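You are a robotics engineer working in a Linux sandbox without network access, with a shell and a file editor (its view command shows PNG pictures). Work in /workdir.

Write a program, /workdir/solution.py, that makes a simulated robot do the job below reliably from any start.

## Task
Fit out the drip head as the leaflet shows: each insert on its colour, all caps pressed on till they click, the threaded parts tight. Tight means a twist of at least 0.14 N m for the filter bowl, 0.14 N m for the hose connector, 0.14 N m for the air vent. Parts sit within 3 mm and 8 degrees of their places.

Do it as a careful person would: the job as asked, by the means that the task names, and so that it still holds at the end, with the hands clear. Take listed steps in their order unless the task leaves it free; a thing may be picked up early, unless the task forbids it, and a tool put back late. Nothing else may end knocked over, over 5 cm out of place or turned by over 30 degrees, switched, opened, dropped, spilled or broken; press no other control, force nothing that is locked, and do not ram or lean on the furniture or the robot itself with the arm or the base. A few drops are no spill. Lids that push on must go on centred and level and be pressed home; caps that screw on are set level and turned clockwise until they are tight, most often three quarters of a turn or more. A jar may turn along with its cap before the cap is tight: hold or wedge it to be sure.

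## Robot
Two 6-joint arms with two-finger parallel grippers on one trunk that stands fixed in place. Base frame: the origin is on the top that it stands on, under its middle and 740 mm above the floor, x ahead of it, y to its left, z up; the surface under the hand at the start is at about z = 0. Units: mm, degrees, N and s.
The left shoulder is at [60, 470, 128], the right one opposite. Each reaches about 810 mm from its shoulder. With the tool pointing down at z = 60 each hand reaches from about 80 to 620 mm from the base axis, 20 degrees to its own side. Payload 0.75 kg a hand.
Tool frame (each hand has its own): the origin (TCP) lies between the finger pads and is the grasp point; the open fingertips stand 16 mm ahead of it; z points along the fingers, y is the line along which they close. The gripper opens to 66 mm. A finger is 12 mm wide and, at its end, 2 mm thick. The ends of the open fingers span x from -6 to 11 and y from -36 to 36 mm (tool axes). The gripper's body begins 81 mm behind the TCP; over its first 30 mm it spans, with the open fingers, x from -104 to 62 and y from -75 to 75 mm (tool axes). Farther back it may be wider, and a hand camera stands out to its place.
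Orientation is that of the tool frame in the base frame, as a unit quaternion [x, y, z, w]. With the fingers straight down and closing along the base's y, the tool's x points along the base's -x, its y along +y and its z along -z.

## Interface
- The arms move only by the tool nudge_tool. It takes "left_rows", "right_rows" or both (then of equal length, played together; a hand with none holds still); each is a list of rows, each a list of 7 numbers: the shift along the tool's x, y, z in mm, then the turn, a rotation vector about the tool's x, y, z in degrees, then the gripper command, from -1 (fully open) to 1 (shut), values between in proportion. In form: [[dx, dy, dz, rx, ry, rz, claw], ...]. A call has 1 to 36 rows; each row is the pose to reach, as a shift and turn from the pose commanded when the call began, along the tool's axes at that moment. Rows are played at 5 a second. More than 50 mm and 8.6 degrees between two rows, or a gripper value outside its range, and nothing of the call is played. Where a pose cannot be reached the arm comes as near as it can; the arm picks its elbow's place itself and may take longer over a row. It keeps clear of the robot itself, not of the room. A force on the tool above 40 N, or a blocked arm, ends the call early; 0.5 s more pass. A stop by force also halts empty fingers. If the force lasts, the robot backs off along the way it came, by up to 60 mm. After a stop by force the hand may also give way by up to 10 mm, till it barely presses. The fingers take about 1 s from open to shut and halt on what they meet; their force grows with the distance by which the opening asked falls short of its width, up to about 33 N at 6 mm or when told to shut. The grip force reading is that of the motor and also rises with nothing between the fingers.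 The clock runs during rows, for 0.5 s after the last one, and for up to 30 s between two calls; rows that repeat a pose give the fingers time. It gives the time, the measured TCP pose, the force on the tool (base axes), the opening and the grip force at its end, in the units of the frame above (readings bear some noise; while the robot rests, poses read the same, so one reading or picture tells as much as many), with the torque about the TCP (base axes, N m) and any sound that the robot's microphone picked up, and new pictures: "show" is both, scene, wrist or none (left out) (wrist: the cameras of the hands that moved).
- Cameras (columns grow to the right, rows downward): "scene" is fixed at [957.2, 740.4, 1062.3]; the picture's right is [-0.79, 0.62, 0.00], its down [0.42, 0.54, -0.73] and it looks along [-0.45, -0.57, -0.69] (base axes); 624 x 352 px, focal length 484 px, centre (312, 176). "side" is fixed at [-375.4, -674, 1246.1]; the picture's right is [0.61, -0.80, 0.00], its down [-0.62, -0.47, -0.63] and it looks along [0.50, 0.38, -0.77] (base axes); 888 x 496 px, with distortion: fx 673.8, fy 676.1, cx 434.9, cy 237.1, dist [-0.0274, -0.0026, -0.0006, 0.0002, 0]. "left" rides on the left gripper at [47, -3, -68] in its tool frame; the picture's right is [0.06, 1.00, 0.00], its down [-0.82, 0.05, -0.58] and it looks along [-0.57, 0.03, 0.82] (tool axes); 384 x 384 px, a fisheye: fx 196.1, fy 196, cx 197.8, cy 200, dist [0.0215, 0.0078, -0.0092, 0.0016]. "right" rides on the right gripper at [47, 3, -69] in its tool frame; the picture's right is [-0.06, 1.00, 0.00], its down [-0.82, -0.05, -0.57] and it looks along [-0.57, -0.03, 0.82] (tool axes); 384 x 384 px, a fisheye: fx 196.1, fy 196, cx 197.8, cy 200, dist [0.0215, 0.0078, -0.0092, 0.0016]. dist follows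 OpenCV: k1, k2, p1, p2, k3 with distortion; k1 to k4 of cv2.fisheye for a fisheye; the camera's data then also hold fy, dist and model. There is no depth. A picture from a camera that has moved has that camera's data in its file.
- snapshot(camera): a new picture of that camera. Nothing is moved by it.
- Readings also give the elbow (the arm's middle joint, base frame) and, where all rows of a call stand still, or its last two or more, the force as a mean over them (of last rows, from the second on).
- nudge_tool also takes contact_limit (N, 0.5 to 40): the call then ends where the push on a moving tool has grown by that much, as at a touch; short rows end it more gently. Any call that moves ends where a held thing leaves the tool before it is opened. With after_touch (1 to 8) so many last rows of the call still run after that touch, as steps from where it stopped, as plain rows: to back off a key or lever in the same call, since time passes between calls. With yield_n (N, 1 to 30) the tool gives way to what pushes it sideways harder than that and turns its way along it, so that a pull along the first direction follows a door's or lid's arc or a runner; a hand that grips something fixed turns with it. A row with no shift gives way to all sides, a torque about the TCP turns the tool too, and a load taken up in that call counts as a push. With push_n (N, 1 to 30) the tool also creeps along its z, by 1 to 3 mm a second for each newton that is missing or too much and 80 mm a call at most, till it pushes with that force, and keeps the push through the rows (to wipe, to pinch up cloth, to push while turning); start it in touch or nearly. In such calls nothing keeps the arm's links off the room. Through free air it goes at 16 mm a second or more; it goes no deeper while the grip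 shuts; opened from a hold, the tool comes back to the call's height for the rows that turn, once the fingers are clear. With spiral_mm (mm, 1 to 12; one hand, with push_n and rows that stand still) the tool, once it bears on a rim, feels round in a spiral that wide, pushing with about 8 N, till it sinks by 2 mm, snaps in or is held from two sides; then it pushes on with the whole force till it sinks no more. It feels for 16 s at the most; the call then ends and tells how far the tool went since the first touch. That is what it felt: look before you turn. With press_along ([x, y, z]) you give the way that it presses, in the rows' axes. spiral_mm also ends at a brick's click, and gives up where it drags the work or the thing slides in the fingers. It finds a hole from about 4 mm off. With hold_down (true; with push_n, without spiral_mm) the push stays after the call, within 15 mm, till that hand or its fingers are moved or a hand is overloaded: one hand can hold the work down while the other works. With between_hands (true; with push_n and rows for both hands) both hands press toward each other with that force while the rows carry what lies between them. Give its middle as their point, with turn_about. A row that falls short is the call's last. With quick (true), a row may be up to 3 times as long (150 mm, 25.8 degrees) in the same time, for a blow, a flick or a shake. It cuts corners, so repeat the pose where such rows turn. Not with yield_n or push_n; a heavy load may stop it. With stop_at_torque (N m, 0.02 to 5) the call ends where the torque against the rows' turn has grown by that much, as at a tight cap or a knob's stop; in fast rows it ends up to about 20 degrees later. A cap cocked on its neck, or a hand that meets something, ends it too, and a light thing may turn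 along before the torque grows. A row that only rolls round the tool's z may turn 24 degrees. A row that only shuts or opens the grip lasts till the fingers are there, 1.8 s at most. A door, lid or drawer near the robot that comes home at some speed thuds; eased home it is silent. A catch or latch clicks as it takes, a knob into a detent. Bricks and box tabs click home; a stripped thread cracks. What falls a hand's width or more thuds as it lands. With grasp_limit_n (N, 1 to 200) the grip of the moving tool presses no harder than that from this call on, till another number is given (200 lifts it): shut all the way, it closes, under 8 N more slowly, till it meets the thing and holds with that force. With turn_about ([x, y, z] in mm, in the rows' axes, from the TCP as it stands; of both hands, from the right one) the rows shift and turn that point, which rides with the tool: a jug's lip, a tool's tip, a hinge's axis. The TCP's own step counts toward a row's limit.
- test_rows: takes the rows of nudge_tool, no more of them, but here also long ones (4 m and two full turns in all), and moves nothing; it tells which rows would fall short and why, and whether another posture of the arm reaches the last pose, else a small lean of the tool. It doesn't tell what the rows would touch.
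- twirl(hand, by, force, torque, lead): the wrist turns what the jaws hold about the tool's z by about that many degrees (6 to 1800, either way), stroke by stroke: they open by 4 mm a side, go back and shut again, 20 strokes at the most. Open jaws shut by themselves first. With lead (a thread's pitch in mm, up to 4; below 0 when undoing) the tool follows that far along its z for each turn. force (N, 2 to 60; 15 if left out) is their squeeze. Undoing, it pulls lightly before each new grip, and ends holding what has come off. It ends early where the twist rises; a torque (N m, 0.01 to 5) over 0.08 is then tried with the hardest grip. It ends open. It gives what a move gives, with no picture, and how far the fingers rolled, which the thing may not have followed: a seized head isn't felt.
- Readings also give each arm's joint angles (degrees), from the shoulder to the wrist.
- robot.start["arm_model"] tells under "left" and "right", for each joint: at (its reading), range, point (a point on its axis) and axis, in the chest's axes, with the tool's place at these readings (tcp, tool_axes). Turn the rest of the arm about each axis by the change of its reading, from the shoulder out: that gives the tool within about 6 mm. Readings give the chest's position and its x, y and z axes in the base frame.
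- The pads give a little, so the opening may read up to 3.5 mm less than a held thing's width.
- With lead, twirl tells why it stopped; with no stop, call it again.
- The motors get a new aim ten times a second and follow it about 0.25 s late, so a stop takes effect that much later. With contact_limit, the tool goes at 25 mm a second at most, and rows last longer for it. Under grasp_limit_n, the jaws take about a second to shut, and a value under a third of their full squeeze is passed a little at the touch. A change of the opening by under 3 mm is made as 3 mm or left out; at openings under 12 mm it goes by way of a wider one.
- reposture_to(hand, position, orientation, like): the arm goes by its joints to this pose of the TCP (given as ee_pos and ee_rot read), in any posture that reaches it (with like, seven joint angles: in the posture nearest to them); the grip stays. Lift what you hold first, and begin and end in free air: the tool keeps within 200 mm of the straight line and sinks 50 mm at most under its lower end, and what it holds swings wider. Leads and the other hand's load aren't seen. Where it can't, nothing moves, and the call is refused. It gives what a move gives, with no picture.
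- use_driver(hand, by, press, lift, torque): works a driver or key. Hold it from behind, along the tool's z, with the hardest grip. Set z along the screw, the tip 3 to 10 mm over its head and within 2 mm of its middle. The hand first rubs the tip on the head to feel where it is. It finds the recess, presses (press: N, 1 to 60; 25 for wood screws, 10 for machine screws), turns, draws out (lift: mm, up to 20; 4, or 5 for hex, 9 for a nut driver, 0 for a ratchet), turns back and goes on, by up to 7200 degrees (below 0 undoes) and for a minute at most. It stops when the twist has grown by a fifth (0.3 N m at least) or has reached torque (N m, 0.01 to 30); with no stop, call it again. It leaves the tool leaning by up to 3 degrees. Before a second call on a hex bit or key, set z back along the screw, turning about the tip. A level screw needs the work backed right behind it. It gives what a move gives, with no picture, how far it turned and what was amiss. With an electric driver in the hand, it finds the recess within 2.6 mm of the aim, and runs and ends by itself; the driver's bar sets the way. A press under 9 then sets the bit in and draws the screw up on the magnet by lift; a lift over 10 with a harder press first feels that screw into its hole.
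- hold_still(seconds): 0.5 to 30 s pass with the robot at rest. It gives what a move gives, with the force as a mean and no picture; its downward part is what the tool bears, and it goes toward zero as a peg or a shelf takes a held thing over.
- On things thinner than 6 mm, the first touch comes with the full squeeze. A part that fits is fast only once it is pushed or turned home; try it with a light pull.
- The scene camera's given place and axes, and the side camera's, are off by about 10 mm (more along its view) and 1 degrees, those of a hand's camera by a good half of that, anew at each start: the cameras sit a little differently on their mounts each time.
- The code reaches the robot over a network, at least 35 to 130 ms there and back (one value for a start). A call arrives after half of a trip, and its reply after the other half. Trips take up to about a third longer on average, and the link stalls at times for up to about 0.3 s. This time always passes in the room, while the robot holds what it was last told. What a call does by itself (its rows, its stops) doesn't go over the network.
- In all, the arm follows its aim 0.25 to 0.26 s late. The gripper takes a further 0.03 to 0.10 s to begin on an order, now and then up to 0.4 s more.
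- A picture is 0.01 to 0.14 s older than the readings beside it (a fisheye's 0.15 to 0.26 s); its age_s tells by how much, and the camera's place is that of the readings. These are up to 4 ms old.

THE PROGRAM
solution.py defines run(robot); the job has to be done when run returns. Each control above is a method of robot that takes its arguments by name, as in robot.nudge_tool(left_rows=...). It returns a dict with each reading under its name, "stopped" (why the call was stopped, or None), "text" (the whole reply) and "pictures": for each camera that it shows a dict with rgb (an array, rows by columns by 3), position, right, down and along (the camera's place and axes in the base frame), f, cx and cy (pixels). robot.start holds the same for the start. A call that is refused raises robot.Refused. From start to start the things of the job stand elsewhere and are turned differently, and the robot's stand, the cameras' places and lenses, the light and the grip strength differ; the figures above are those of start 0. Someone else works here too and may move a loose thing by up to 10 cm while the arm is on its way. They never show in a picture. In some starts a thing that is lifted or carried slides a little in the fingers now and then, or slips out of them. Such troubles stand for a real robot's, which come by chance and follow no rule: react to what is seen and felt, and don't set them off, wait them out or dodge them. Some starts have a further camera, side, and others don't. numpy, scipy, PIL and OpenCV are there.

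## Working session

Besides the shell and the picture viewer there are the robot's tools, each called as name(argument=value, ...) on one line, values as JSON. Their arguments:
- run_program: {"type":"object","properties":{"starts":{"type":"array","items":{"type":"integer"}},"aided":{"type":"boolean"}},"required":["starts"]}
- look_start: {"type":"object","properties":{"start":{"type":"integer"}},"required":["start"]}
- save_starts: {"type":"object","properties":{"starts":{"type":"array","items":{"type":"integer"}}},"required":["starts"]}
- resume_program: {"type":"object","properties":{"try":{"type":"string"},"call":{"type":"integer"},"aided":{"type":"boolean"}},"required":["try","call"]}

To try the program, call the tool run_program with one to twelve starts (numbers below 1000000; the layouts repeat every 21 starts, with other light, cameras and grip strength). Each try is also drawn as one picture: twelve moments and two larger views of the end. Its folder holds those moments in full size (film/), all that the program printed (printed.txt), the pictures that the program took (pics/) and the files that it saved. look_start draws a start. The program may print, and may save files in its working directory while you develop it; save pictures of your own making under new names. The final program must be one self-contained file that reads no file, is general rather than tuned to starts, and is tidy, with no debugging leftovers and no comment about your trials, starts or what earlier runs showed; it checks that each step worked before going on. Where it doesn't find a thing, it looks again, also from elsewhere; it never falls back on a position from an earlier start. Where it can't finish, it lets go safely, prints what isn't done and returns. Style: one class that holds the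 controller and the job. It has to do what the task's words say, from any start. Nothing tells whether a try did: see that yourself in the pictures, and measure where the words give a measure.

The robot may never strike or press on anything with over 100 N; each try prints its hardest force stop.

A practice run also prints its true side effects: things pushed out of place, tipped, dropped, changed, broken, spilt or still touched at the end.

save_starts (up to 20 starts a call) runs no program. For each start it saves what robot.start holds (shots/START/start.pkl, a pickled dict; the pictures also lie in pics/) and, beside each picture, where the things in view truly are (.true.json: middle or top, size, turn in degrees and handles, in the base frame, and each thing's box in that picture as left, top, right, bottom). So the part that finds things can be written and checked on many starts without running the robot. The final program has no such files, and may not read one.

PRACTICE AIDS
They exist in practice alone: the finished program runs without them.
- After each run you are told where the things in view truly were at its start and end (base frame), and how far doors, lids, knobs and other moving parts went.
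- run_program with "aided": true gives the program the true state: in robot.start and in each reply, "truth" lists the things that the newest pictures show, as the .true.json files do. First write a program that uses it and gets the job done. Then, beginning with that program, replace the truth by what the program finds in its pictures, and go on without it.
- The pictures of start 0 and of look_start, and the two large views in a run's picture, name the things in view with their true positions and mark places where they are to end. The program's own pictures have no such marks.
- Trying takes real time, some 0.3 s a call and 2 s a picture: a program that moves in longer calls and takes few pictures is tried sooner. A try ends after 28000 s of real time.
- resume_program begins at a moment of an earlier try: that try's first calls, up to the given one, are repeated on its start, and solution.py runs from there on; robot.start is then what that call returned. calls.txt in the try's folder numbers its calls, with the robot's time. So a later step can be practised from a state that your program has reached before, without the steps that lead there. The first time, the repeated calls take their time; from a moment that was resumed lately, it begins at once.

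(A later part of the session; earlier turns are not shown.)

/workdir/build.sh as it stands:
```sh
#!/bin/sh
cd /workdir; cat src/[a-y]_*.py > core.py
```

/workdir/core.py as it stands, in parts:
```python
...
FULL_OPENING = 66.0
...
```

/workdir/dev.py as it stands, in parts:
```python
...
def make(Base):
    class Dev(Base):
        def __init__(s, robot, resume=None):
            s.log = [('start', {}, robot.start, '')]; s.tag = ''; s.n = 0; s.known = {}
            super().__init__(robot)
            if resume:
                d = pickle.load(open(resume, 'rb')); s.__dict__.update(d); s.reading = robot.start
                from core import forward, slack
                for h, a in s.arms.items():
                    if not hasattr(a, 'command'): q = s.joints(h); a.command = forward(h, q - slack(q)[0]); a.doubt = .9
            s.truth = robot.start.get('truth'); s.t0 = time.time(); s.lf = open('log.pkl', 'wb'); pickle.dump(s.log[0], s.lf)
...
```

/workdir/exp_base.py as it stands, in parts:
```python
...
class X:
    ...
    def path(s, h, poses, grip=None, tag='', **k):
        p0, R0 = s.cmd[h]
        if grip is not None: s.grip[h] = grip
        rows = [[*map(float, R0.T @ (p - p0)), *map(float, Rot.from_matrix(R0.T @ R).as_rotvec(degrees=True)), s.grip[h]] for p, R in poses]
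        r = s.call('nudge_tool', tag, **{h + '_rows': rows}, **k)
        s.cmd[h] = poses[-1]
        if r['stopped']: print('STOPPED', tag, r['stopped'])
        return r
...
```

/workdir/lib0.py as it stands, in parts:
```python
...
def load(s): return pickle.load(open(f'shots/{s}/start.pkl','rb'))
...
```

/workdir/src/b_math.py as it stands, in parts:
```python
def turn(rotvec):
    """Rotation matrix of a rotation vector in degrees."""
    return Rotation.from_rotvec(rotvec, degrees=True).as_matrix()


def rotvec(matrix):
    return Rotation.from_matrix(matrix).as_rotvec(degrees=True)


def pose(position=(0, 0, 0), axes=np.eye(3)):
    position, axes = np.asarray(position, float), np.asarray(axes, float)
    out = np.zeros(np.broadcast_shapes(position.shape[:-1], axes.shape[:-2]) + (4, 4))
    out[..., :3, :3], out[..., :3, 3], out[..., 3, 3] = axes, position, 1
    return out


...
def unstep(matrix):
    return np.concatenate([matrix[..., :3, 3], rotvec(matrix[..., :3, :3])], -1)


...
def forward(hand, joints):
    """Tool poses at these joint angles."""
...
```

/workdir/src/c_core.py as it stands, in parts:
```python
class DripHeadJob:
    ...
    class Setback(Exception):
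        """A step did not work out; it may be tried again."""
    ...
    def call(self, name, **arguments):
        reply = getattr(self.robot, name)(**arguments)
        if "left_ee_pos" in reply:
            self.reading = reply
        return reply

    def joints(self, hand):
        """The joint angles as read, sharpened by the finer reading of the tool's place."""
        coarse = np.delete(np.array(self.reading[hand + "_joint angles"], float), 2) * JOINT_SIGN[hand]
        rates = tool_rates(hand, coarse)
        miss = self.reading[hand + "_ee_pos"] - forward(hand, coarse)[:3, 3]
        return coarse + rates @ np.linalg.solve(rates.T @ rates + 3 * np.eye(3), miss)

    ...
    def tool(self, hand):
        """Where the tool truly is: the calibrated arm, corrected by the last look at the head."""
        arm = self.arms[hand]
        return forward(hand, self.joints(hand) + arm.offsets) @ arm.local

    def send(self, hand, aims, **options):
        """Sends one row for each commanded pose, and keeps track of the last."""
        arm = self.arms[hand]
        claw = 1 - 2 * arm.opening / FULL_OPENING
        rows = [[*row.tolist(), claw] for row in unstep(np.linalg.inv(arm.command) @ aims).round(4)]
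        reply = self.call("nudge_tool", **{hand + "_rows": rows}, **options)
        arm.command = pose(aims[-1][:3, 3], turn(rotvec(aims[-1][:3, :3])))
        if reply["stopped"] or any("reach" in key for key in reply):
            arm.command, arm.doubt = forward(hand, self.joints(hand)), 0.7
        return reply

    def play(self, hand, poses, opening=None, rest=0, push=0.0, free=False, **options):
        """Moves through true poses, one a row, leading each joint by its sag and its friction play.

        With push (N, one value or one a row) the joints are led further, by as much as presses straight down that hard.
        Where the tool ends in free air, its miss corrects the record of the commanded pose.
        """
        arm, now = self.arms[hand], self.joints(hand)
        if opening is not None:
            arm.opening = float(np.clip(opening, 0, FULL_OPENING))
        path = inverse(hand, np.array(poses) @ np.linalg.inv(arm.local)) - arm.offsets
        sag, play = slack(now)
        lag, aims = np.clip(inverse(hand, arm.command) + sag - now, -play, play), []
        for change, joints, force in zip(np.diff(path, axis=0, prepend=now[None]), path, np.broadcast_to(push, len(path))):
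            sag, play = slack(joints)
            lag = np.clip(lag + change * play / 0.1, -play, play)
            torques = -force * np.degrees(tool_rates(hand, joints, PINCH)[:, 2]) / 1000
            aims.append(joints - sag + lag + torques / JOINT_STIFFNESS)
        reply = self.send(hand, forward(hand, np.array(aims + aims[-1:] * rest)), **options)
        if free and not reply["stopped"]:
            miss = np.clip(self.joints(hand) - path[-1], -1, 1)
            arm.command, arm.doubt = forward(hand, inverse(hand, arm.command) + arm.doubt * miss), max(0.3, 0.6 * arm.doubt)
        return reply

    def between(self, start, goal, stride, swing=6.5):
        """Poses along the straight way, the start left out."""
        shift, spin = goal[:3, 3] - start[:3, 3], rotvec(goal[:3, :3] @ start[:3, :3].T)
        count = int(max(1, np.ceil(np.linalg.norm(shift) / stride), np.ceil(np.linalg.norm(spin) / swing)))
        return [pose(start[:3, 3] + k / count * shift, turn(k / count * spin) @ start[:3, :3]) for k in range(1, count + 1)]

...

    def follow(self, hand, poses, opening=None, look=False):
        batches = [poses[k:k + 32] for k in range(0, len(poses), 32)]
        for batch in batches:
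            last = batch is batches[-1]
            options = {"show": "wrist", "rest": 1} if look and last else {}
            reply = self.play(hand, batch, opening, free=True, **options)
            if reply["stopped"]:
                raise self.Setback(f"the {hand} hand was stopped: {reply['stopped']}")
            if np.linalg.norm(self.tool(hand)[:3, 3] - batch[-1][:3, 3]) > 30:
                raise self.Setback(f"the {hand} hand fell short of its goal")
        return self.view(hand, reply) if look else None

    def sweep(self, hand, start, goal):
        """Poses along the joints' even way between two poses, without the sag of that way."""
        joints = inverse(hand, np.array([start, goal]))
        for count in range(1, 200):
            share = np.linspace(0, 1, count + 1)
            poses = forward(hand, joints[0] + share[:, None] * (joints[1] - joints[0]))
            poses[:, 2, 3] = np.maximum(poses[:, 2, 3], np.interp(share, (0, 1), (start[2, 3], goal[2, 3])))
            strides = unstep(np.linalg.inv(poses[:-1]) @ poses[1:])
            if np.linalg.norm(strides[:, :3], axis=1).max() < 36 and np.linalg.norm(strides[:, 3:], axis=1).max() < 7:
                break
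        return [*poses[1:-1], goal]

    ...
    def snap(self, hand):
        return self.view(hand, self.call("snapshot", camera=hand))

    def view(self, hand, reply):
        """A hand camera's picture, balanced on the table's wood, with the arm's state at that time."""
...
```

resume_program(try="009_start9", call=59, aided=true)

```text
start 9: the program crashed; ended at 130 s after 0 calls; force stops 0; side effects: none; picture: runs/011_start9/film.png
truly, at the start (base frame, mm): red flow insert middle [263.0, -381.0, 6.0], turned -70.0 degrees; blue flow insert middle [188.0, -204.0, 17.0], turned -135.0 degrees; yellow flow insert middle [204.0, -431.0, 17.0], turned 92.0 degrees; yellow flow insert middle [199.0, 50.0, 17.0], turned -48.0 degrees; red flow insert middle [138.0, -125.0, 17.0], turned 106.0 degrees; blue flow insert middle [407.0, -511.0, 17.0], turned -33.0 degrees; filter screen middle [434.0, 173.0, 28.0], turned 176.0 degrees; clear outlet cap middle [445.0, -120.0, 21.0], turned -28.0 degrees; clear outlet cap middle [568.0, -437.0, 21.0], turned 47.0 degrees; blanking cap middle [418.0, -378.0, 8.0], turned 103.0 degrees; clear outlet cap middle [343.0, -450.0, 21.0], turned -104.0 degrees; clear outlet cap middle [476.0, -58.0, 21.0], turned 71.0 degrees; clear outlet cap middle [56.0, -288.0, 21.0], turned -9.0 degrees; clear outlet cap middle [514.0, -232.0, 21.0], turned -126.0 degrees; blanking cap middle [442.0, -241.0, 8.0], turned -31.0 degrees; filter bowl middle [462.0, 98.0, 33.0], turned -48.0 degrees
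truly, at the end (base frame, mm): red flow insert middle [263.0, -381.0, 6.0], turned -70.0 degrees; blue flow insert middle [188.0, -204.0, 17.0], turned -135.0 degrees; yellow flow insert middle [204.0, -431.0, 17.0], turned 92.0 degrees; yellow flow insert middle [199.0, 50.0, 17.0], turned -48.0 degrees; red flow insert middle [138.0, -125.0, 17.0], turned 106.0 degrees; blue flow insert middle [407.0, -511.0, 17.0], turned -33.0 degrees; filter screen middle [330.0, 72.0, 66.0], turned 156.0 degrees; clear outlet cap middle [445.0, -120.0, 21.0], turned -28.0 degrees; clear outlet cap middle [568.0, -437.0, 21.0], turned 47.0 degrees; blanking cap middle [418.0, -378.0, 8.0], turned 103.0 degrees; clear outlet cap middle [343.0, -450.0, 21.0], turned -104.0 degrees; clear outlet cap middle [476.0, -58.0, 21.0], turned 71.0 degrees; clear outlet cap middle [56.0, -288.0, 21.0], turned -9.0 degrees; clear outlet cap middle [514.0, -232.0, 21.0], turned -126.0 degrees; blanking cap middle [442.0, -241.0, 8.0], turned -31.0 degrees; filter bowl middle [462.0, 98.0, 33.0], turned -48.0 degrees
Traceback (most recent call last):
  File "solution.py", line 38, in run
    s=J(robot,resume='/workdir/runs/009_start9/state_59.pkl')
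  File "/workdir/dev.py", line 9, in __init__
    super().__init__(robot)
    ~~~~~~~~~~~~~~~~^^^^^^^
  File "/workdir/core.py", line 439, in __init__
    self.arms = {hand: self.new_arm(hand) for hand in HANDS}
                       ~~~~~~~~~~~~^^^^^^
  File "/workdir/core.py", line 450, in new_arm
    camera = self.reading["pictures"][hand]
             ~~~~~~~~~~~~~~~~~~~~~~~~^^^^^^
KeyError: 'right'
```

```bash
cd /workdir && python3 - <<'E'
p='dev.py'; s=open(p).read()
s=s.replace("""            super().__init__(robot)
""","""            if resume: s.robot = robot
            else: super().__init__(robot)
""")
s=s.replace("s.log = [('start', {}, robot.start, '')];","s.log = [('start', {}, pickle.load(open(os.path.dirname(resume) + '/log.pkl', 'rb'))[2] if resume else robot.start, '')];")
open(p,'w').write(s)
E
```

```text
(no output)
```

resume_program(try="009_start9", call=59, aided=true)

```text
start 9: the program ran to its end; ended at 140 s after 6 calls; force stops 0; side effects: dh bowl is still touched; picture: runs/012_start9/film.png
truly, at the start (base frame, mm): red flow insert middle [263.0, -381.0, 6.0], turned -70.0 degrees; blue flow insert middle [188.0, -204.0, 17.0], turned -135.0 degrees; yellow flow insert middle [204.0, -431.0, 17.0], turned 92.0 degrees; yellow flow insert middle [199.0, 50.0, 17.0], turned -48.0 degrees; red flow insert middle [138.0, -125.0, 17.0], turned 106.0 degrees; blue flow insert middle [407.0, -511.0, 17.0], turned -33.0 degrees; filter screen middle [434.0, 173.0, 28.0], turned 176.0 degrees; clear outlet cap middle [445.0, -120.0, 21.0], turned -28.0 degrees; clear outlet cap middle [568.0, -437.0, 21.0], turned 47.0 degrees; blanking cap middle [418.0, -378.0, 8.0], turned 103.0 degrees; clear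 outlet cap middle [343.0, -450.0, 21.0], turned -104.0 degrees; clear outlet cap middle [476.0, -58.0, 21.0], turned 71.0 degrees; clear outlet cap middle [56.0, -288.0, 21.0], turned -9.0 degrees; clear outlet cap middle [514.0, -232.0, 21.0], turned -126.0 degrees; blanking cap middle [442.0, -241.0, 8.0], turned -31.0 degrees; filter bowl middle [462.0, 98.0, 33.0], turned -48.0 degrees
truly, at the end (base frame, mm): red flow insert middle [263.0, -381.0, 6.0], turned -70.0 degrees; blue flow insert middle [188.0, -204.0, 17.0], turned -135.0 degrees; yellow flow insert middle [204.0, -431.0, 17.0], turned 92.0 degrees; yellow flow insert middle [199.0, 50.0, 17.0], turned -48.0 degrees; red flow insert middle [138.0, -125.0, 17.0], turned 106.0 degrees; blue flow insert middle [407.0, -511.0, 17.0], turned -33.0 degrees; filter screen middle [330.0, 72.0, 66.0], turned 156.0 degrees; clear outlet cap middle [445.0, -120.0, 21.0], turned -28.0 degrees; clear outlet cap middle [568.0, -437.0, 21.0], turned 47.0 degrees; blanking cap middle [418.0, -378.0, 8.0], turned 103.0 degrees; clear outlet cap middle [343.0, -450.0, 21.0], turned -104.0 degrees; clear outlet cap middle [476.0, -58.0, 21.0], turned 71.0 degrees; clear outlet cap middle [56.0, -288.0, 21.0], turned -9.0 degrees; clear outlet cap middle [514.0, -232.0, 21.0], turned -126.0 degrees; blanking cap middle [442.0, -241.0, 8.0], turned -31.0 degrees; filter bowl middle [464.0, 97.0, 79.0], turned -47.0 degrees
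```

```bash
cd /workdir && cat runs/012_start9/dev.txt | cut -c1-200
```

```text
[59 t130] ===== bowl (0, 143.2)
[59 t130] plan bowl [468.6   97.93  33.  ] up left slant 0 cost 1.0 direct
[60 t133]   locate True [462.73  95.92  -0.87] moved [-1.47  3.06 -0.87]
[61 t135]   go z 71.0 err [ 1.69 -1.4   4.84] tilt 0.4 F [3.6, -3.5, 6.2] M [0.17, 0.33, 0.03]
[61 t135]   locate True [462.77  96.75  -0.54] moved [0.04 0.82 0.33]
[62 t136]   desc z 53.1 err [ 0.5  -1.73  1.62] tilt 0.4 F [2.8, -3.1, 6.3] M [0.26, 0.21, 0.04]
[64 t140]   go z 45.3 err [ 2.92 -2.87  1.7 ] tilt 0.6 F [-1.3, 0.3, -8.4] M [-0.19, -0.22, -0.03]
[64 t140]   hold [ 3.   -0.02 63.95] [-0.01 -0.  ] d [-0.07 -0.02 -0.95] (142, 0.8) w 45.8
[64 t140] room [14, 14, 14, 14, 14, 14, 14, 14, 14, 14, 14, 14, 14, 14, 14, 14, 14, 14, 14, 14, 14, 14, 14, 14, 14, 14, 14, 14, 14, 14, 14, 14, 14, 14, -9, -9, -9, -9, -9, -9, -9, 14, 14, 14, 14, 14, 
[64 t140] start 1 11.997151353250587
[64 t140] Traceback (most recent call last):
  File "solution.py", line 40, in run
    for kind,spot in [('bowl',SOCKET)]+list(STUDS.items()): s.fit(kind,spot)
                                                            ~~~~~^^^^^^^^^^^
  File "/workdir/dev.py", line 73, in fit
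    s.tag = kind; s.say('=====', kind, spot); r = super().fit(kind, spot, *a, **k); s.checkpoint(); return r
                                                  ~~~~~~~~~~~^^^^^^^^^^^^^^^^^^^^^
  File "/workdir/core.py", line 1245, in fit
    return self.install(move.hand, move.place @ move.hold)
           ~~~~~~~~~~~~^^^^^^^^^^^^^^^^^^^^^^^^^^^^^^^^^^^
  File "solution.py", line 36, in install
    return super().install(hand,body)
           ~~~~~~~~~~~~~~~^^^^^^^^^^^
  File "/workdir/core.py", line 1192, in install
    self.enter(hand, body)
    ~~~~~~~~~~^^^^^^^^^^^^
  File "solution.py", line 25, in enter
    view=s.travel(hand,s.holding(hand,body,108 if kind=='bowl' else 67),look=True); s.sight_head(view); s.measure_hold(view,.4)
  File "/workdir/core.py", line 580, in travel
    return self.follow(hand, max(ways, key=lambda way: way[0])[1], opening, look)
           ~~~~~~~~~~~^^^^^^^^^^^^^^^^^^^^^^^^^^^^^^^^^^^^^^^^^^^^^^^^^^^^^^^^^^^
  File "/workdir/core.py", line 534, in follow
    reply = self.play(hand, batch, opening, free=True, **options)
  File "/workdir/core.py", line 510, in play
    reply = self.send(hand, forward(hand, np.array(aims + aims[-1:] * rest)), **options)
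  File "/workdir/core.py", line 487, in send
    reply = self.call("nudge_tool", **{hand + "_rows": rows}, **options)
  File "/workdir/dev.py", line 40, in call
    r = super().call(name, **k)
  File "/workdir/dev.py", line 18, in call
    r = super().call(name, **k); s.n += 1
  File "/workdir/core.py", line 462, in call
    reply = getattr(self.robot, name)(**arguments)
           ~~~~~~~~~~~~^^
Refused: row 3 steps farther than a row can; nothing moved
```

```bash
cd /workdir && python3 - <<'E'
p='src/c_core.py'; s=open(p).read()
a=s.index("    def send("); b=s.index("    def play(")
s=s[:a]+'''    def send(self, hand, aims, show="none", **options):
        """Sends rows for the commanded poses, in as many calls as it takes, and keeps track of the last."""
        arm, poses = self.arms[hand], []
        claw = 1 - 2 * arm.opening / FULL_OPENING
        for start, aim in zip([arm.command, *aims], aims):
            poses += self.between(start, aim, 48, 8.3)
        while poses:
            batch, poses = poses[:36], poses[36:]
            rows = [[*row.tolist(), claw] for row in unstep(np.linalg.inv(arm.command) @ batch).round(4)]
            reply = self.call("nudge_tool", **{hand + "_rows": rows}, show="none" if poses else show, **options)
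            arm.command = pose(batch[-1][:3, 3], turn(rotvec(batch[-1][:3, :3])))
            if reply["stopped"] or any("reach" in key for key in reply):
                arm.command, arm.doubt = forward(hand, self.joints(hand)), 0.7
                break
        return reply

'''+s[b:]
a=s.index("    def follow("); b=s.index("    def sweep(")
s=s[:a]+'''    def follow(self, hand, poses, opening=None, look=False):
        reply = self.play(hand, poses, opening, free=True, **({"show": "wrist", "rest": 1} if look else {}))
        if reply["stopped"]:
            raise self.Setback(f"the {hand} hand was stopped: {reply['stopped']}")
        if np.linalg.norm(self.tool(hand)[:3, 3] - poses[-1][:3, 3]) > 30:
            raise self.Setback(f"the {hand} hand fell short of its goal")
        if look:
            return self.view(hand, reply) if hand in reply["pictures"] else self.snap(hand)

'''+s[b:]
open(p,'w').write(s)
E
./build.sh
```

```text
(no output)
```

resume_program(try="009_start9", call=59, aided=true)

```text
start 9: the program ran to its end; ended at 659 s after 399 calls; force stops 0; side effects: none; picture: runs/013_start9/film.png
truly, at the start (base frame, mm): red flow insert middle [263.0, -381.0, 6.0], turned -70.0 degrees; blue flow insert middle [188.0, -204.0, 17.0], turned -135.0 degrees; yellow flow insert middle [204.0, -431.0, 17.0], turned 92.0 degrees; yellow flow insert middle [199.0, 50.0, 17.0], turned -48.0 degrees; red flow insert middle [138.0, -125.0, 17.0], turned 106.0 degrees; blue flow insert middle [407.0, -511.0, 17.0], turned -33.0 degrees; filter screen middle [434.0, 173.0, 28.0], turned 176.0 degrees; clear outlet cap middle [445.0, -120.0, 21.0], turned -28.0 degrees; clear outlet cap middle [568.0, -437.0, 21.0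], turned 47.0 degrees; blanking cap middle [418.0, -378.0, 8.0], turned 103.0 degrees; clear outlet cap middle [343.0, -450.0, 21.0], turned -104.0 degrees; clear outlet cap middle [476.0, -58.0, 21.0], turned 71.0 degrees; clear outlet cap middle [56.0, -288.0, 21.0], turned -9.0 degrees; clear outlet cap middle [514.0, -232.0, 21.0], turned -126.0 degrees; blanking cap middle [442.0, -241.0, 8.0], turned -31.0 degrees; filter bowl middle [462.0, 98.0, 33.0], turned -48.0 degrees
truly, at the end (base frame, mm): red flow insert middle [263.0, -381.0, 6.0], turned -70.0 degrees; blue flow insert middle [188.0, -204.0, 17.0], turned -135.0 degrees; yellow flow insert middle [204.0, -431.0, 17.0], turned 92.0 degrees; yellow flow insert middle [199.0, 50.0, 17.0], turned -48.0 degrees; red flow insert middle [138.0, -125.0, 17.0], turned 106.0 degrees; blue flow insert middle [407.0, -511.0, 17.0], turned -33.0 degrees; filter screen middle [330.0, 72.0, 66.0], turned 156.0 degrees; clear outlet cap middle [445.0, -120.0, 21.0], turned -28.0 degrees; clear outlet cap middle [568.0, -437.0, 21.0], turned 47.0 degrees; blanking cap middle [418.0, -378.0, 8.0], turned 103.0 degrees; clear outlet cap middle [343.0, -450.0, 21.0], turned -104.0 degrees; clear outlet cap middle [476.0, -58.0, 21.0], turned 71.0 degrees; clear outlet cap middle [56.0, -288.0, 21.0], turned -9.0 degrees; clear outlet cap middle [514.0, -232.0, 21.0], turned -126.0 degrees; blanking cap middle [442.0, -241.0, 8.0], turned -31.0 degrees; filter bowl middle [330.0, 73.0, 71.0], turned -41.0 degrees
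```

```bash
cd /workdir && cat runs/013_start9/dev.txt | cut -c1-170 | sed 's/tilt/t/' | head -90
```

```text
[59 t130] ===== bowl (0, 143.2)
[59 t130] plan bowl [468.6   97.93  33.  ] up left slant 0 cost 1.0 direct
[60 t133]   locate True [462.87  96.06  -1.21] moved [-1.45  2.95 -1.21]
[61 t135]   go z 68.0 err [ 1.99 -0.26  2.17] t 0.5 F [2.8, -2.7, 6.1] M [0.23, 0.27, 0.08]
[61 t135]   locate True [462.8   96.54  -0.56] moved [-0.07  0.48  0.64]
[62 t136]   desc z 51.6 err [-0.13 -1.01  0.2 ] t 0.1 F [3.1, -2.6, 6.3] M [0.18, 0.28, 0.03]
[64 t140]   go z 49.8 err [ 1.99 -4.47  4.31] t 0.6 F [21.0, -20.7, 2.7] M [0.3, 0.15, 0.02]
[64 t140]   hold [ 1.36  0.1  61.94] [-0. -0.] d [ 0.34  0.1  -1.04] (141, 0.79) w 45.8
[64 t140] room [14, 14, 14, 14, 14, 14, 14, 14, 14, 14, 14, 14, 14, 14, 14, 14, 14, 14, 14, 14, 14, 14, 14, 14, 14, 14, 14, 14, 14, 14, 14, 14, 14, 14, -9, -9, -9, -9, -9
[64 t140] start 1 11.997051476945988
[65 t143]   head (132, 0.75) [ 0.47  0.55  0.   -0.09  0.11 -0.03]
[65 t143]   hold [ 1.41  0.09 61.88] [-0. -0.] d [ 0.05 -0.01 -0.07] (130, 0.73) w 45.8
[66 t147]   desc z 56.8 err [1.69 2.7  0.76] t 0.2 F [1.3, -1.7, 5.4] M [0.27, 0.18, 0.04]
[67 t148]   desc z 49.4 err [-0.26 -0.33  0.44] t 0.4 F [2.2, -2.2, 5.0] M [0.18, 0.19, -0.01]
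[68 t149]   desc z 47.4 err [ 0.39 -0.43  2.39] t 0.4 F [5.4, -6.1, 11.3] M [0.29, 0.45, 0.03]
[69 t150]   desc z 47.4 err [ 0.57 -0.56  5.38] t 0.6 F [7.2, -8.8, 16.4] M [0.39, 0.49, 0.03]
[70 t150]     [('filter sc', [330.0, 72.0, 66.0], 0, [38.0, 93.0]), ('filter bo', [330.0, 73.0, 80.0], 0, [47.0, 113.0])]
[71 t151]   turn 0 0 lag6 0.12 z 47.3 err [ 0.51 -0.35 -0.08] t 0.1 F [-5.7, 11.1, 1.6] M [-0.21, -0.32, 0.09] w 45.8 31.9
[72 t152]   turn 0 1 lag6 0.48 z 47.0 err [ 0.47 -0.42 -0.35] t 0.1 F [-7.0, 12.4, 1.2] M [-0.32, -0.27, 0.11] w 45.8 31.9
[73 t153]   turn 0 2 lag6 0.33 z 46.9 err [ 0.71 -0.89 -0.45] t 0.4 F [12.1, -18.8, 11.0] M [0.36, 0.41, 0.07] w 45.8 31.2
[74 t154]   turn 0 3 lag6 0.28 z 46.7 err [ 0.67 -1.02 -0.64] t 0.4 F [2.8, -2.7, 5.2] M [-0.03, 0.01, 0.07] w 45.8 31.8
[75 t156]   turn 0 4 lag6 0.14 z 46.5 err [ 0.3  -0.96 -0.83] t 0.3 F [1.9, -0.9, 4.2] M [-0.11, 0.02, 0.07] w 45.8 32.0
[76 t157]   turn 0 5 lag6 0.21 z 46.4 err [ 0.27 -1.16 -0.96] t 0.3 F [3.1, -2.3, 0.6] M [-0.28, -0.11, 0.08] w 45.8 31.9
[78 t159]     [('filter sc', [330.0, 72.0, 66.0], 0, [38.0, 93.0]), ('filter bo', [330.0, 73.0, 79.0], 0, [46.0, 112.0])]
[81 t164]   turn 1 0 lag6 0.32 z 44.1 err [ 1.3  -2.63 -0.29] t 0.7 F [15.6, -21.6, -0.3] M [0.24, 0.28, 0.06] w 46.0 31.9
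[82 t165]   turn 1 1 lag6 0.48 z 43.9 err [ 0.81 -2.63 -0.47] t 0.7 F [0.1, 5.0, 0.2] M [-0.45, 0.05, 0.04] w 46.0 31.6
[83 t166]   turn 1 2 lag6 0.23 z 43.9 err [ 0.37 -2.83 -0.48] t 0.6 F [-4.6, 7.3, -0.3] M [-0.35, -0.28, 0.04] w 46.0 31.7
[84 t168]   turn 1 3 lag6 0.29 z 43.8 err [-0.41 -2.66 -0.57] t 0.4 F [-2.6, 5.8, -0.6] M [-0.37, -0.27, 0.02] w 46.0 31.7
[85 t169]   turn 1 4 lag6 0.34 z 43.6 err [-0.89 -2.78 -0.76] t 0.6 F [7.4, -12.3, -1.4] M [-0.23, 0.07, 0.03] w 46.0 31.6
[86 t170]   turn 1 5 lag6 0.41 z 43.3 err [-1.38 -2.07 -1.06] t 0.5 F [6.1, -12.0, 4.5] M [-0.21, 0.03, 0.09] w 46.0 31.8
[88 t172]     [('filter sc', [330.0, 72.0, 66.0], 0, [38.0, 93.0]), ('filter bo', [330.0, 73.0, 79.0], 0, [46.0, 112.0])]
[91 t177]   turn 2 0 lag6 0.42 z 43.2 err [ 1.41 -3.02 -0.17] t 0.7 F [13.5, -19.4, 0.4] M [0.08, -0.1, 0.05] w 46.0 31.3
[92 t179]   turn 2 1 lag6 0.48 z 43.1 err [ 0.74 -3.33 -0.26] t 0.8 F [10.2, -13.0, -0.3] M [-0.18, 0.36, 0.04] w 46.0 31.6
[93 t180]   turn 2 2 lag6 0.23 z 42.9 err [ 0.15 -3.12 -0.46] t 0.7 F [13.2, -19.4, 9.0] M [0.28, 0.62, 0.12] w 46.0 31.5
[94 t181]   turn 2 3 lag6 0.39 z 42.5 err [-0.68 -3.15 -0.84] t 0.6 F [8.5, -14.4, 9.0] M [0.15, 0.53, 0.13] w 46.0 31.9
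[95 t182]   turn 2 4 lag6 0.35 z 42.6 err [-1.34 -2.96 -0.82] t 0.5 F [0.3, -3.4, 1.4] M [-0.38, -0.24, 0.04] w 46.0 31.5
[96 t183]   turn 2 5 lag6 0.31 z 42.3 err [-1.89 -2.75 -1.11] t 0.6 F [14.2, -23.7, 3.0] M [0.55, 0.39, 0.09] w 46.0 32.2
[98 t185]     [('filter sc', [330.0, 72.0, 66.0], 0, [38.0, 93.0]), ('filter bo', [330.0, 73.0, 78.0], 0, [45.0, 111.0])]
[101 t191]   turn 3 0 lag6 0.32 z 41.4 err [ 1.37 -2.98 -0.1 ] t 0.8 F [11.1, -17.6, 0.8] M [0.14, -0.16, 0.05] w 46.0 32.0
[102 t192]   turn 3 1 lag6 0.28 z 41.3 err [ 0.78 -3.54 -0.17] t 0.8 F [5.1, -4.6, 0.7] M [-0.43, 0.25, -0.01] w 46.0 32.3
[103 t193]   turn 3 2 lag6 0.14 z 41.1 err [ 0.24 -3.17 -0.35] t 0.7 F [1.8, -2.2, 0.3] M [-0.18, -0.02, 0.04] w 46.0 32.2
[104 t194]   turn 3 3 lag6 0.49 z 40.7 err [-0.58 -3.18 -0.76] t 0.6 F [8.1, -10.9, 6.3] M [-0.32, 0.3, 0.06] w 46.0 32.1
[105 t196]   turn 3 4 lag6 0.35 z 40.6 err [-1.01 -2.95 -0.84] t 0.6 F [12.2, -22.7, 6.8] M [0.53, 0.44, 0.07] w 46.0 31.6
[106 t197]   turn 3 5 lag6 0.41 z 40.6 err [-1.35 -2.58 -0.84] t 0.5 F [-3.0, 4.0, -2.8] M [-0.68, -0.34, 0.07] w 46.0 31.6
[108 t198]     [('filter sc', [330.0, 72.0, 66.0], 0, [38.0, 93.0]), ('filter bo', [330.0, 73.0, 77.0], 0, [44.0, 110.0])]
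[111 t204]   turn 4 0 lag6 0.32 z 41.5 err [ 1.13 -2.14  0.06] t 0.5 F [-0.9, 3.2, 2.2] M [-0.27, -0.32, 0.05] w 46.0 31.6
[112 t206]   turn 4 1 lag6 0.38 z 41.2 err [ 0.85 -2.13 -0.23] t 0.5 F [7.3, -12.1, 9.4] M [-0.16, -0.04, 0.06] w 46.0 31.6
[113 t207]   turn 4 2 lag6 0.24 z 41.2 err [ 0.18 -2.24 -0.23] t 0.5 F [8.8, -10.8, 7.0] M [0.04, 0.18, 0.07] w 46.0 32.0
[114 t208]   turn 4 3 lag6 0.29 z 41.0 err [ 0.15 -2.44 -0.5 ] t 0.5 F [11.6, -18.5, 11.7] M [0.23, 0.18, 0.1] w 46.0 31.5
[115 t209]   turn 4 4 lag6 0.25 z 40.6 err [-0.62 -1.79 -0.85] t 0.4 F [10.3, -18.1, 5.4] M [0.25, 0.23, 0.06] w 46.0 32.0
[116 t210]   turn 4 5 lag6 0.61 z 40.5 err [-1.07 -1.62 -0.94] t 0.3 F [8.7, -15.2, 5.8] M [0.05, 0.21, 0.1] w 46.0 31.4
[118 t212]     [('filter sc', [330.0, 72.0, 66.0], 0, [38.0, 93.0]), ('filter bo', [330.0, 73.0, 76.0], 0, [43.0, 109.0])]
[121 t218]   turn 5 0 lag6 0.42 z 40.7 err [ 1.5  -3.37 -0.33] t 0.8 F [18.3, -26.3, -0.3] M [0.08, 0.34, 0.05] w 46.0 31.5
[122 t219]   turn 5 1 lag6 0.38 z 40.7 err [ 0.9  -3.64 -0.34] t 1.0 F [15.9, -23.4, 4.7] M [0.24, 0.61, 0.1] w 46.0 32.1
[123 t220]   turn 5 2 lag6 0.24 z 40.6 err [-0.08 -3.64 -0.38] t 0.6 F [0.5, -0.5, 5.1] M [-0.24, -0.13, 0.06] w 46.0 31.6
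[124 t221]   turn 5 3 lag6 0.59 z 40.5 err [-0.63 -3.61 -0.49] t 0.8 F [13.4, -23.3, 6.4] M [0.29, 0.55, 0.11] w 46.0 31.8
[125 t222]   turn 5 4 lag6 0.65 z 40.2 err [-1.27 -3.25 -0.77] t 0.6 F [3.6, -6.9, 6.7] M [-0.22, 0.06, 0.06] w 46.0 31.8
[126 t224]   turn 5 5 lag6 0.61 z 40.1 err [-1.93 -2.55 -0.88] t 0.5 F [-5.4, 6.7, 0.2] M [-0.88, -0.36, 0.06] w 46.0 31.7
[128 t225]     [('filter sc', [330.0, 72.0, 66.0], 0, [38.0, 93.0]), ('filter bo', [330.0, 73.0, 76.0], 0, [43.0, 109.0])]
[131 t231]   turn 6 0 lag6 0.32 z 39.8 err [ 1.06 -1.59 -0.16] t 0.4 F [-5.0, 10.1, -0.1] M [-0.39, -0.25, 0.04] w 46.0 31.7
[132 t232]   turn 6 1 lag6 0.18 z 39.7 err [ 0.59 -2.02 -0.25] t 0.6 F [13.9, -19.3, 8.4] M [0.27, 0.35, 0.09] w 46.0 31.7
[133 t233]   turn 6 2 lag6 0.54 z 39.6 err [ 0.39 -1.96 -0.37] t 0.5 F [5.7, -8.0, 6.9] M [-0.26, 0.38, 0.07] w 46.0 31.8
[134 t234]   turn 6 3 lag6 0.29 z 39.2 err [ 0.25 -2.17 -0.75] t 0.5 F [3.5, -4.1, 5.3] M [-0.24, -0.1, 0.06] w 46.0 31.9
[135 t236]   turn 6 4 lag6 0.45 z 39.1 err [-0.49 -2.06 -0.86] t 0.3 F [11.4, -17.2, 8.1] M [0.12, 0.2, 0.12] w 46.0 32.1
[136 t237]   turn 6 5 lag6 0.51 z 39.0 err [-0.63 -1.89 -0.99] t 0.6 F [15.0, -24.4, -1.1] M [0.25, 0.36, 0.09] w 46.0 32.2
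[138 t238]     [('filter sc', [330.0, 72.0, 66.0], 0, [38.0, 93.0]), ('filter bo', [330.0, 73.0, 75.0], 0, [42.0, 108.0])]
[141 t244]   turn 7 0 lag6 0.03 z 38.8 err [ 1.51 -3.7  -0.25] t 1.1 F [16.1, -24.3, 6.4] M [0.26, 0.3, 0.06] w 46.0 32.1
[142 t245]   turn 7 1 lag6 0.18 z 38.8 err [ 0.94 -3.62 -0.25] t 0.8 F [-4.5, 8.6, 0.1] M [-0.48, -0.08, 0.07] w 46.0 31.8
[143 t246]   turn 7 2 lag6 0.34 z 38.5 err [ 0.12 -3.73 -0.55] t 0.6 F [6.9, -9.7, 6.8] M [-0.26, 0.13, 0.04] w 46.0 32.1
[144 t248]   turn 7 3 lag6 0.19 z 38.5 err [-0.85 -3.8  -0.6 ] t 1.0 F [11.6, -20.9, -1.9] M [-0.2, 0.03, 0.02] w 46.0 31.8
[145 t249]   turn 7 4 lag6 0.05 z 38.1 err [-1.67 -3.39 -0.96] t 0.8 F [-7.6, 10.4, -0.1] M [-0.83, -0.46, 0.01] w 46.0 31.9
[146 t250]   turn 7 5 lag6 0.21 z 37.9 err [-2.33 -2.88 -1.15] t 0.8 F [-5.8, 6.3, -0.3] M [-0.75, -0.35, 0.07] w 46.0 31.7
[148 t252]     [('filter sc', [330.0, 72.0, 66.0], 0, [38.0, 93.0]), ('filter bo', [330.0, 73.0, 74.0], 0, [41.0, 107.0])]
[151 t258]   turn 8 0 lag6 0.23 z 38.5 err [ 1.44 -2.98 -0.17] t 0.7 F [13.9, -21.2, 3.0] M [0.26, -0.1, 0.08] w 46.0 31.5
[152 t259]   turn 8 1 lag6 -0.02 z 38.3 err [ 0.81 -3.46 -0.35] t 0.9 F [8.5, -11.8, -3.5] M [-0.32, 0.09, 0.07] w 46.0 32.1
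[153 t260]   turn 8 2 lag6 0.44 z 38.1 err [ 0.07 -3.55 -0.6 ] t 0.8 F [-2.2, 6.6, -0.5] M [-0.47, 0.25, 0.11] w 46.0 31.4
[154 t261]   turn 8 3 lag6 0.59 z 38.1 err [-0.7  -3.29 -0.54] t 0.6 F [1.4, -1.5, 5.0] M [-0.21, 0.4, 0.08] w 46.0 31.4
[155 t262]   turn 8 4 lag6 0.65 z 37.8 err [-1.08 -2.97 -0.89] t 0.5 F [-2.0, 1.0, 4.4] M [-0.62, -0.31, 0.04] w 46.0 31.2
[156 t264]   turn 8 5 lag6 0.11 z 37.6 err [-1.98 -2.52 -1.02] t 0.5 F [12.9, -22.3, -1.5] M [0.07, 0.06, 0.07] w 46.0 31.9
[158 t265]     [('filter sc', [330.0, 72.0, 66.0], 0, [38.0, 93.0]), ('filter bo', [330.0, 73.0, 73.0], 0, [40.0, 106.0])]
[161 t271]   turn 9 0 lag6 0.43 z 38.0 err [ 1.46 -2.64 -0.18] t 0.6 F [11.2, -16.5, 5.2] M [0.18, 0.08, 0.04] w 46.0 31.7
[162 t272]   turn 9 1 lag6 0.08 z 37.7 err [ 0.73 -3.22 -0.43] t 0.7 F [9.8, -14.2, 1.2] M [-0.2, -0.24, 0.0] w 46.0 31.2
[163 t273]   turn 9 2 lag6 0.64 z 37.6 err [ 0.27 -3.17 -0.52] t 0.7 F [15.2, -21.2, 0.0] M [-0.23, 0.43, 0.1] w 46.0 32.0
[164 t274]   turn 9 3 lag6 0.59 z 37.4 err [-0.56 -3.24 -0.72] t 0.7 F [14.3, -20.5, -1.2] M [-0.07, 0.32, 0.06] w 46.0 31.4
[165 t276]   turn 9 4 lag6 0.45 z 37.5 err [-1.07 -2.91 -0.62] t 0.6 F [4.9, -9.3, -1.3] M [-0.35, -0.17, 0.03] w 46.0 32.2
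[166 t277]   turn 9 5 lag6 0.41 z 37.2 err [-1.79 -2.45 -0.99] t 0.5 F [0.2, -2.0, -1.0] M [-0.51, -0.23, 0.04] w 46.0 31.7
[168 t278]     [('filter sc', [330.0, 72.0, 66.0], 0, [38.0, 93.0]), ('filter bo', [330.0, 73.0, 73.0], 0, [40.0, 106.0])]
[171 t284]   turn 10 0 lag6 0.23 z 38.0 err [ 1.26 -2.63 -0.37] t 0.6 F [15.2, -20.2, 6.2] M [0.35, 0.24, 0.05] w 46.0 31.4
[172 t286]   turn 10 1 lag6 0.18 z 38.0 err [ 0.71 -2.94 -0.38] t 0.8 F [19.1, -27.2, 2.2] M [0.25, 0.51, 0.05] w 46.0 31.6
[173 t287]   turn 10 2 lag6 0.54 z 37.8 err [ 0.26 -2.78 -0.6 ] t 0.6 F [0.7, -0.2, 0.3] M [-0.35, 0.23, 0.08] w 46.0 31.1
```

```bash
cd /workdir && cat runs/013_start9/dev.txt | cut -c1-330 | sed 's/tilt/t/' | tail -n +96 | awk '/turn/{ if ($0 ~ /turn [0-9]+ 5/ || $7>0.7) print substr($0,1,130); next} {print}' | head -100
```

```text
[186 t303]   turn 11 5 lag6 1.11 z 37.4 err [-1.35 -2.35 -1.06] t 0.5 F [11.8, -21.6, -0.6] M [0.31, 0.17, 0.28] w 46.0 31.9
[188 t305]     [('filter sc', [330.0, 72.0, 66.0], 0, [38.0, 93.0]), ('filter bo', [330.0, 73.0, 71.0], 0, [38.0, 104.0])]
[193 t313]   go z 134.3 err [-0.01  0.22  1.69] t 0.3 F [1.4, -0.4, -8.1] M [-0.28, -0.11, 0.02]
[193 t313]   released [('filter sc', [330.0, 72.0, 66.0], 0, [38.0, 93.0]), ('filter bo', [330.0, 73.0, 71.0], 0, [38.0, 104.0])]
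[193 t313] checkpoint 193 
[193 t313] ===== connector (-34, 208.7)
[193 t313] plan connector [459.02 220.77  22.  ] up left slant 0 cost 0.1 direct
[194 t316]   locate True [464.95 224.6    0.8 ] moved [ 2.56 -0.56  0.8 ]
[195 t318]   go z 27.6 err [ 1.77 -0.68 -0.15] t 0.3 F [3.0, -1.5, 5.9] M [0.21, 0.25, 0.0]
[195 t318]   locate True [464.8  225.33   1.1 ] moved [-0.14  0.73  0.3 ]
[196 t319]   desc z 12.2 err [ 0.76 -0.47 -0.86] t 0.2 F [2.7, -1.4, 5.2] M [0.17, 0.26, -0.01]
[198 t322]   go z 49.1 err [-0.95 -1.46  0.38] t 0.1 F [-0.2, 1.6, -8.2] M [-0.23, -0.22, 0.02]
[198 t322]   hold [ 0.87 -0.11 19.27] [0.04 0.  ] d [ 0.21 -0.11 -2.09] (59, 0.86) w 29.3
[198 t322] room [11, 11, 11, 11, 11, 11, 11, 10, 6, 3, 2, 0, 0, 0, 2, 3, 4, 5, 4, 5, 4, 3, 3, 4, 5, 7, 10, 11, 11, 11, 11, 11, 11, 11, -9, -9, -9, -9, -9, -9, -9, 11, 11, 11, 11, 10, 7, 5, 4, 3, 3, 4, 4, 4, 5, 4, 3, 2, 0, 0, 0, 2, 3, 6, 10, 11, 11, 11, 11, 11, 11, 11]
[198 t322] start 8 2.9646900222308874
[199 t325]   head None [0. 0. 0. 0. 0. 0.]
[199 t325]   hold [ 0.91 -0.12 19.22] [0.04 0.  ] d [ 0.03 -0.01 -0.05] (53, 0.77) w 29.3
[200 t326]   desc z 54.9 err [-0.43 -0.86 -1.15] t 0.2 F [0.2, -2.9, 5.8] M [0.26, 0.27, 0.06]
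[201 t327]   desc z 48.1 err [ 0.97 -0.91 -0.94] t 0.2 F [0.2, -2.9, 5.7] M [0.21, 0.24, 0.07]
[202 t328]   desc z 45.8 err [ 0.05 -0.94  0.75] t 0.1 F [6.3, -9.9, 7.4] M [0.27, 0.4, 0.01]
[203 t329]   desc z 45.6 err [ 0.22 -0.99  3.58] t 0.4 F [1.8, -4.8, 18.1] M [0.49, 0.27, -0.01]
[204 t329]     []
[210 t336]   turn 0 5 lag6 0.69 z 45.0 err [-0.05 -0.75 -0.56] t 0.5 F [10.0, -15.4, 0.8] M [0.25, 0.47, 0.18] w 29.1 32.5
[212 t338]     []
[218 t346]   turn 1 3 lag6 0.72 z 44.7 err [-0.03 -0.31 -0.37] t 0.2 F [11.2, -14.8, 0.0] M [0.23, 0.47, 0.19] w 29.1 31.7
[220 t349]   turn 1 5 lag6 0.18 z 44.4 err [ 0.   -0.65 -0.68] t 0.3 F [10.1, -15.5, -0.4] M [0.35, 0.19, 0.08] w 29.1 31.6
[222 t351]     []
[230 t362]   turn 2 5 lag6 0.48 z 43.5 err [-0.33 -1.38 -0.63] t 0.5 F [10.9, -14.0, 1.0] M [0.33, 0.38, 0.09] w 29.1 32.2
[232 t364]     []
[240 t375]   turn 3 5 lag6 0.07 z 41.9 err [-0.11 -0.59 -0.45] t 0.2 F [8.4, -13.1, -0.3] M [0.35, 0.06, 0.04] w 29.1 32.0
[242 t376]     []
[250 t387]   turn 4 5 lag6 0.36 z 41.2 err [-0.17 -1.06 -0.73] t 0.4 F [10.1, -13.5, 0.4] M [0.31, 0.47, 0.16] w 29.1 32.4
[252 t389]     []
[260 t400]   turn 5 5 lag6 0.56 z 40.1 err [-0.18 -1.26 -0.62] t 0.5 F [12.2, -15.7, 0.0] M [0.33, 0.53, 0.2] w 29.1 32.0
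[262 t402]     []
[270 t413]   turn 6 5 lag6 0.65 z 38.9 err [-0.08 -0.92 -0.53] t 0.0 F [8.7, -13.8, 0.6] M [0.12, 0.01, 0.08] w 29.1 32.5
[272 t415]     []
[280 t426]   turn 7 5 lag6 0.44 z 38.0 err [ 0.16 -0.12 -0.59] t 0.2 F [7.9, -11.4, 0.4] M [0.19, 0.14, 0.07] w 29.1 32.0
[282 t428]     []
[290 t439]   turn 8 5 lag6 0.13 z 35.9 err [ 0.   -0.6  -0.65] t 0.4 F [10.7, -15.3, 0.1] M [0.33, 0.1, 0.09] w 29.1 31.6
[292 t441]     []
[300 t452]   turn 9 5 lag6 0.33 z 35.8 err [ 0.2   0.74 -0.78] t 0.1 F [10.6, -13.8, -0.4] M [0.31, 0.33, 0.16] w 29.1 31.8
[302 t454]     []
[308 t462]   turn 10 3 lag6 0.89 z 35.2 err [-0.11 -0.57 -0.41] t 0.3 F [10.1, -13.2, 3.3] M [0.18, 0.46, 0.17] w 29.1 32.1
[310 t465]   turn 10 5 lag6 0.72 z 34.8 err [-0.   -0.54 -0.81] t 0.3 F [11.1, -13.4, -0.3] M [0.24, 0.4, 0.14] w 29.1 32.0
[312 t466]     []
[319 t477]   turn 11 4 lag6 0.86 z 34.7 err [-0.07 -1.05 -0.53] t 0.3 F [8.8, -12.6, -0.5] M [0.28, 0.32, 0.2] w 29.1 31.8
[320 t478]   turn 11 5 lag6 1.92 z 34.7 err [-0.12 -1.16 -0.63] t 0.3 F [11.0, -15.2, 0.7] M [0.22, 0.44, 0.42] w 29.1 32.4
[321 t478] tight []
[324 t482]   go z 88.2 err [-1.39 -1.03  1.22] t 0.4 F [4.1, -6.3, -5.6] M [0.25, 0.07, -0.02]
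[324 t482]   released []
[324 t482] checkpoint 324 
[324 t482] ===== vent (34, 208.7)
[324 t482] plan vent [156.   142.42  20.5 ] up left slant 0 cost 0.3 direct
[325 t485]   locate True [155.12 141.58  -0.99] moved [ 0.29 -0.91 -0.99]
[326 t487]   go z 23.8 err [ 0.27  1.05 -1.19] t 0.0 F [2.5, -2.4, 5.3] M [0.34, 0.06, 0.01]
[326 t487]   locate True [155.47 141.76  -0.2 ] moved [0.36 0.18 0.79]
[327 t488]   desc z 10.6 err [-0.58  0.01 -0.23] t 0.2 F [1.6, -2.2, 6.7] M [0.32, 0.12, 0.1]
[329 t491]   go z 45.2 err [-1.06  0.52 -0.89] t 0.1 F [-0.8, 0.3, -9.9] M [-0.32, -0.05, -0.06]
[329 t491]   hold [ 0.74 -0.06 21.6 ] [-0.  0.] d [ 0.34 -0.06 -0.14] (34, 0.55) w 29.8
[329 t491] room [12, 10, 7, 5, 3, 3, 3, 3, 5, 5, 6, 6, 6, 5, 3, 3, 3, 4, 7, 9, 12, 12, 12, 12, 12, 12, 12, 12, 12, 12, 12, 12, 12, 12, 12, 12, 12, 12, 9, -9, -9, -9, -9, -9, -9, -9, -9, 6, 6, 5, 4, 3, 3, 3, 5, 7, 10, 12, 12, 12, 12, 12, 12, 12, 12, 12, 12, 12, 12, 12, 12, 12]
[329 t491] start 38 8.464639051828287
[330 t498]   head None [0. 0. 0. 0. 0. 0.]
[330 t498]   hold [ 0.81 -0.09 21.56] [-0.  0.] d [ 0.07 -0.02 -0.05] (42, 0.66) w 29.8
[331 t500]   desc z 55.6 err [ 0.47 -0.09 -0.42] t 0.2 F [1.2, -2.2, 4.9] M [0.26, 0.13, 0.02]
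[332 t501]   desc z 50.0 err [ 0.78 -0.19  1.05] t 0.2 F [2.8, -1.9, 5.8] M [0.22, 0.2, -0.01]
[333 t501]   desc z 45.1 err [ 0.2  -0.27  0.07] t 0.4 F [0.2, 1.2, 7.3] M [0.22, 0.05, -0.02]
[334 t502]   desc z 45.1 err [ 0.24 -0.23  3.07] t 0.3 F [2.1, -1.2, 7.8] M [0.16, 0.31, 0.02]
[335 t502]     []
[340 t508]   turn 0 4 lag6 0.73 z 45.0 err [ 0.58 -0.31 -0.1 ] t 0.2 F [1.6, 0.0, 0.6] M [0.28, 0.19, 0.09] w 29.8 31.7
[341 t509]   turn 0 5 lag6 0.53 z 44.9 err [ 0.67 -0.35 -0.2 ] t 0.2 F [3.8, -2.4, 3.1] M [0.2, 0.25, 0.12] w 29.8 32.4
[343 t511]     []
[346 t516]   turn 1 0 lag6 0.74 z 42.9 err [ 0.21  0.7  -0.06] t 0.1 F [8.5, -6.8, -1.6] M [0.24, 0.41, 0.11] w 29.8 32.5
[349 t520]   turn 1 3 lag6 0.84 z 42.9 err [ 1.17  0.38 -0.1 ] t 0.2 F [1.4, 3.1, 0.2] M [0.22, 0.39, 0.15] w 29.8 31.3
[351 t522]   turn 1 5 lag6 0.53 z 42.5 err [ 1.53 -0.29 -0.49] t 0.2 F [14.9, -13.1, 4.1] M [0.32, 0.3, 0.14] w 29.8 32.5
[353 t524]     []
[357 t530]   turn 2 1 lag6 0.80 z 43.6 err [ 0.44  0.36 -0.33] t 0.0 F [14.2, -15.3, -0.1] M [0.23, 0.29, 0.1] w 29.8 32.1
[361 t535]   turn 2 5 lag6 0.43 z 43.4 err [ 0.8  -0.14 -0.56] t 0.1 F [13.1, -14.8, -0.2] M [0.26, 0.02, 0.05] w 29.8 32.2
[363 t537]     []
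[371 t548]   turn 3 5 lag6 0.33 z 43.9 err [ 1.22 -0.21 -0.52] t 0.1 F [9.1, -8.0, -2.5] M [0.34, 0.03, 0.09] w 29.8 31.7
[373 t550]     []
[381 t561]   turn 4 5 lag6 0.23 z 44.9 err [ 0.92 -0.36 -0.64] t 0.3 F [-7.4, 8.6, -6.6] M [-0.29, -0.5, -0.01] w 29.6 32.0
[383 t562]     []
[391 t573]   turn 5 5 lag6 0.23 z 45.7 err [ 0.98 -0.35 -0.45] t 0.2 F [9.4, -9.6, -0.6] M [0.33, -0.04, 0.06] w 29.4 32.0
[393 t575]     []
[401 t586]   turn 6 5 lag6 0.33 z 46.9 err [ 0.8  -0.24 -0.54] t 0.2 F [9.6, -9.6, 1.1] M [0.28, 0.28, 0.15] w 29.4 31.8
[403 t588]     []
[411 t599]   turn 7 5 lag6 0.43 z 48.2 err [-0.52 -0.93 -0.31] t 0.3 F [-0.5, 1.0, -6.4] M [-0.32, -0.14, 0.1] w 29.3 31.8
[413 t600]     []
[419 t609]   turn 8 3 lag6 0.75 z 51.6 err [ 0.38 -0.57  1.19] t 0.3 F [1.2, 0.1, 7.9] M [0.05, 0.02, 0.05] w 26.4 31.9
[421 t611]   turn 8 5 lag6 0.23 z 51.6 err [ 0.31 -0.61  1.2 ] t 0.2 F [-0.5, 1.0, 6.4] M [-0.06, -0.15, 0.02] w 26.2 31.9
[423 t613]     []
[426 t618]   turn 9 0 lag6 0.74 z 51.6 err [0.25 0.48 0.59] t 0.1 F [12.1, -12.2, -0.6] M [0.14, 0.12, 0.14] w 25.6 32.0
[431 t624]   turn 9 5 lag6 0.33 z 51.6 err [ 1.3  -0.14  0.54] t 0.2 F [-1.8, 3.9, 5.9] M [0.11, -0.13, 0.08] w 25.5 32.1
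[433 t626]     []
[441 t637]   turn 10 5 lag6 0.73 z 51.1 err [ 0.85 -0.36 -0.46] t 0.1 F [14.8, -13.1, -0.1] M [0.35, 0.05, 0.11] w 25.5 31.8
[443 t638]     []
[450 t648]   turn 11 4 lag6 0.94 z 53.9 err [ 0.21 -0.68 -0.34] t 0.0 F [9.3, -10.8, -0.2] M [0.0, 0.17, 0.16] w 25.5 32.2
[451 t649]   turn 11 5 lag6 0.84 z 53.8 err [ 0.11 -0.62 -0.45] t 0.1 F [12.7, -16.8, -1.8] M [0.36, 0.12, 0.17] w 25.5 32.4
[453 t651]     []
```

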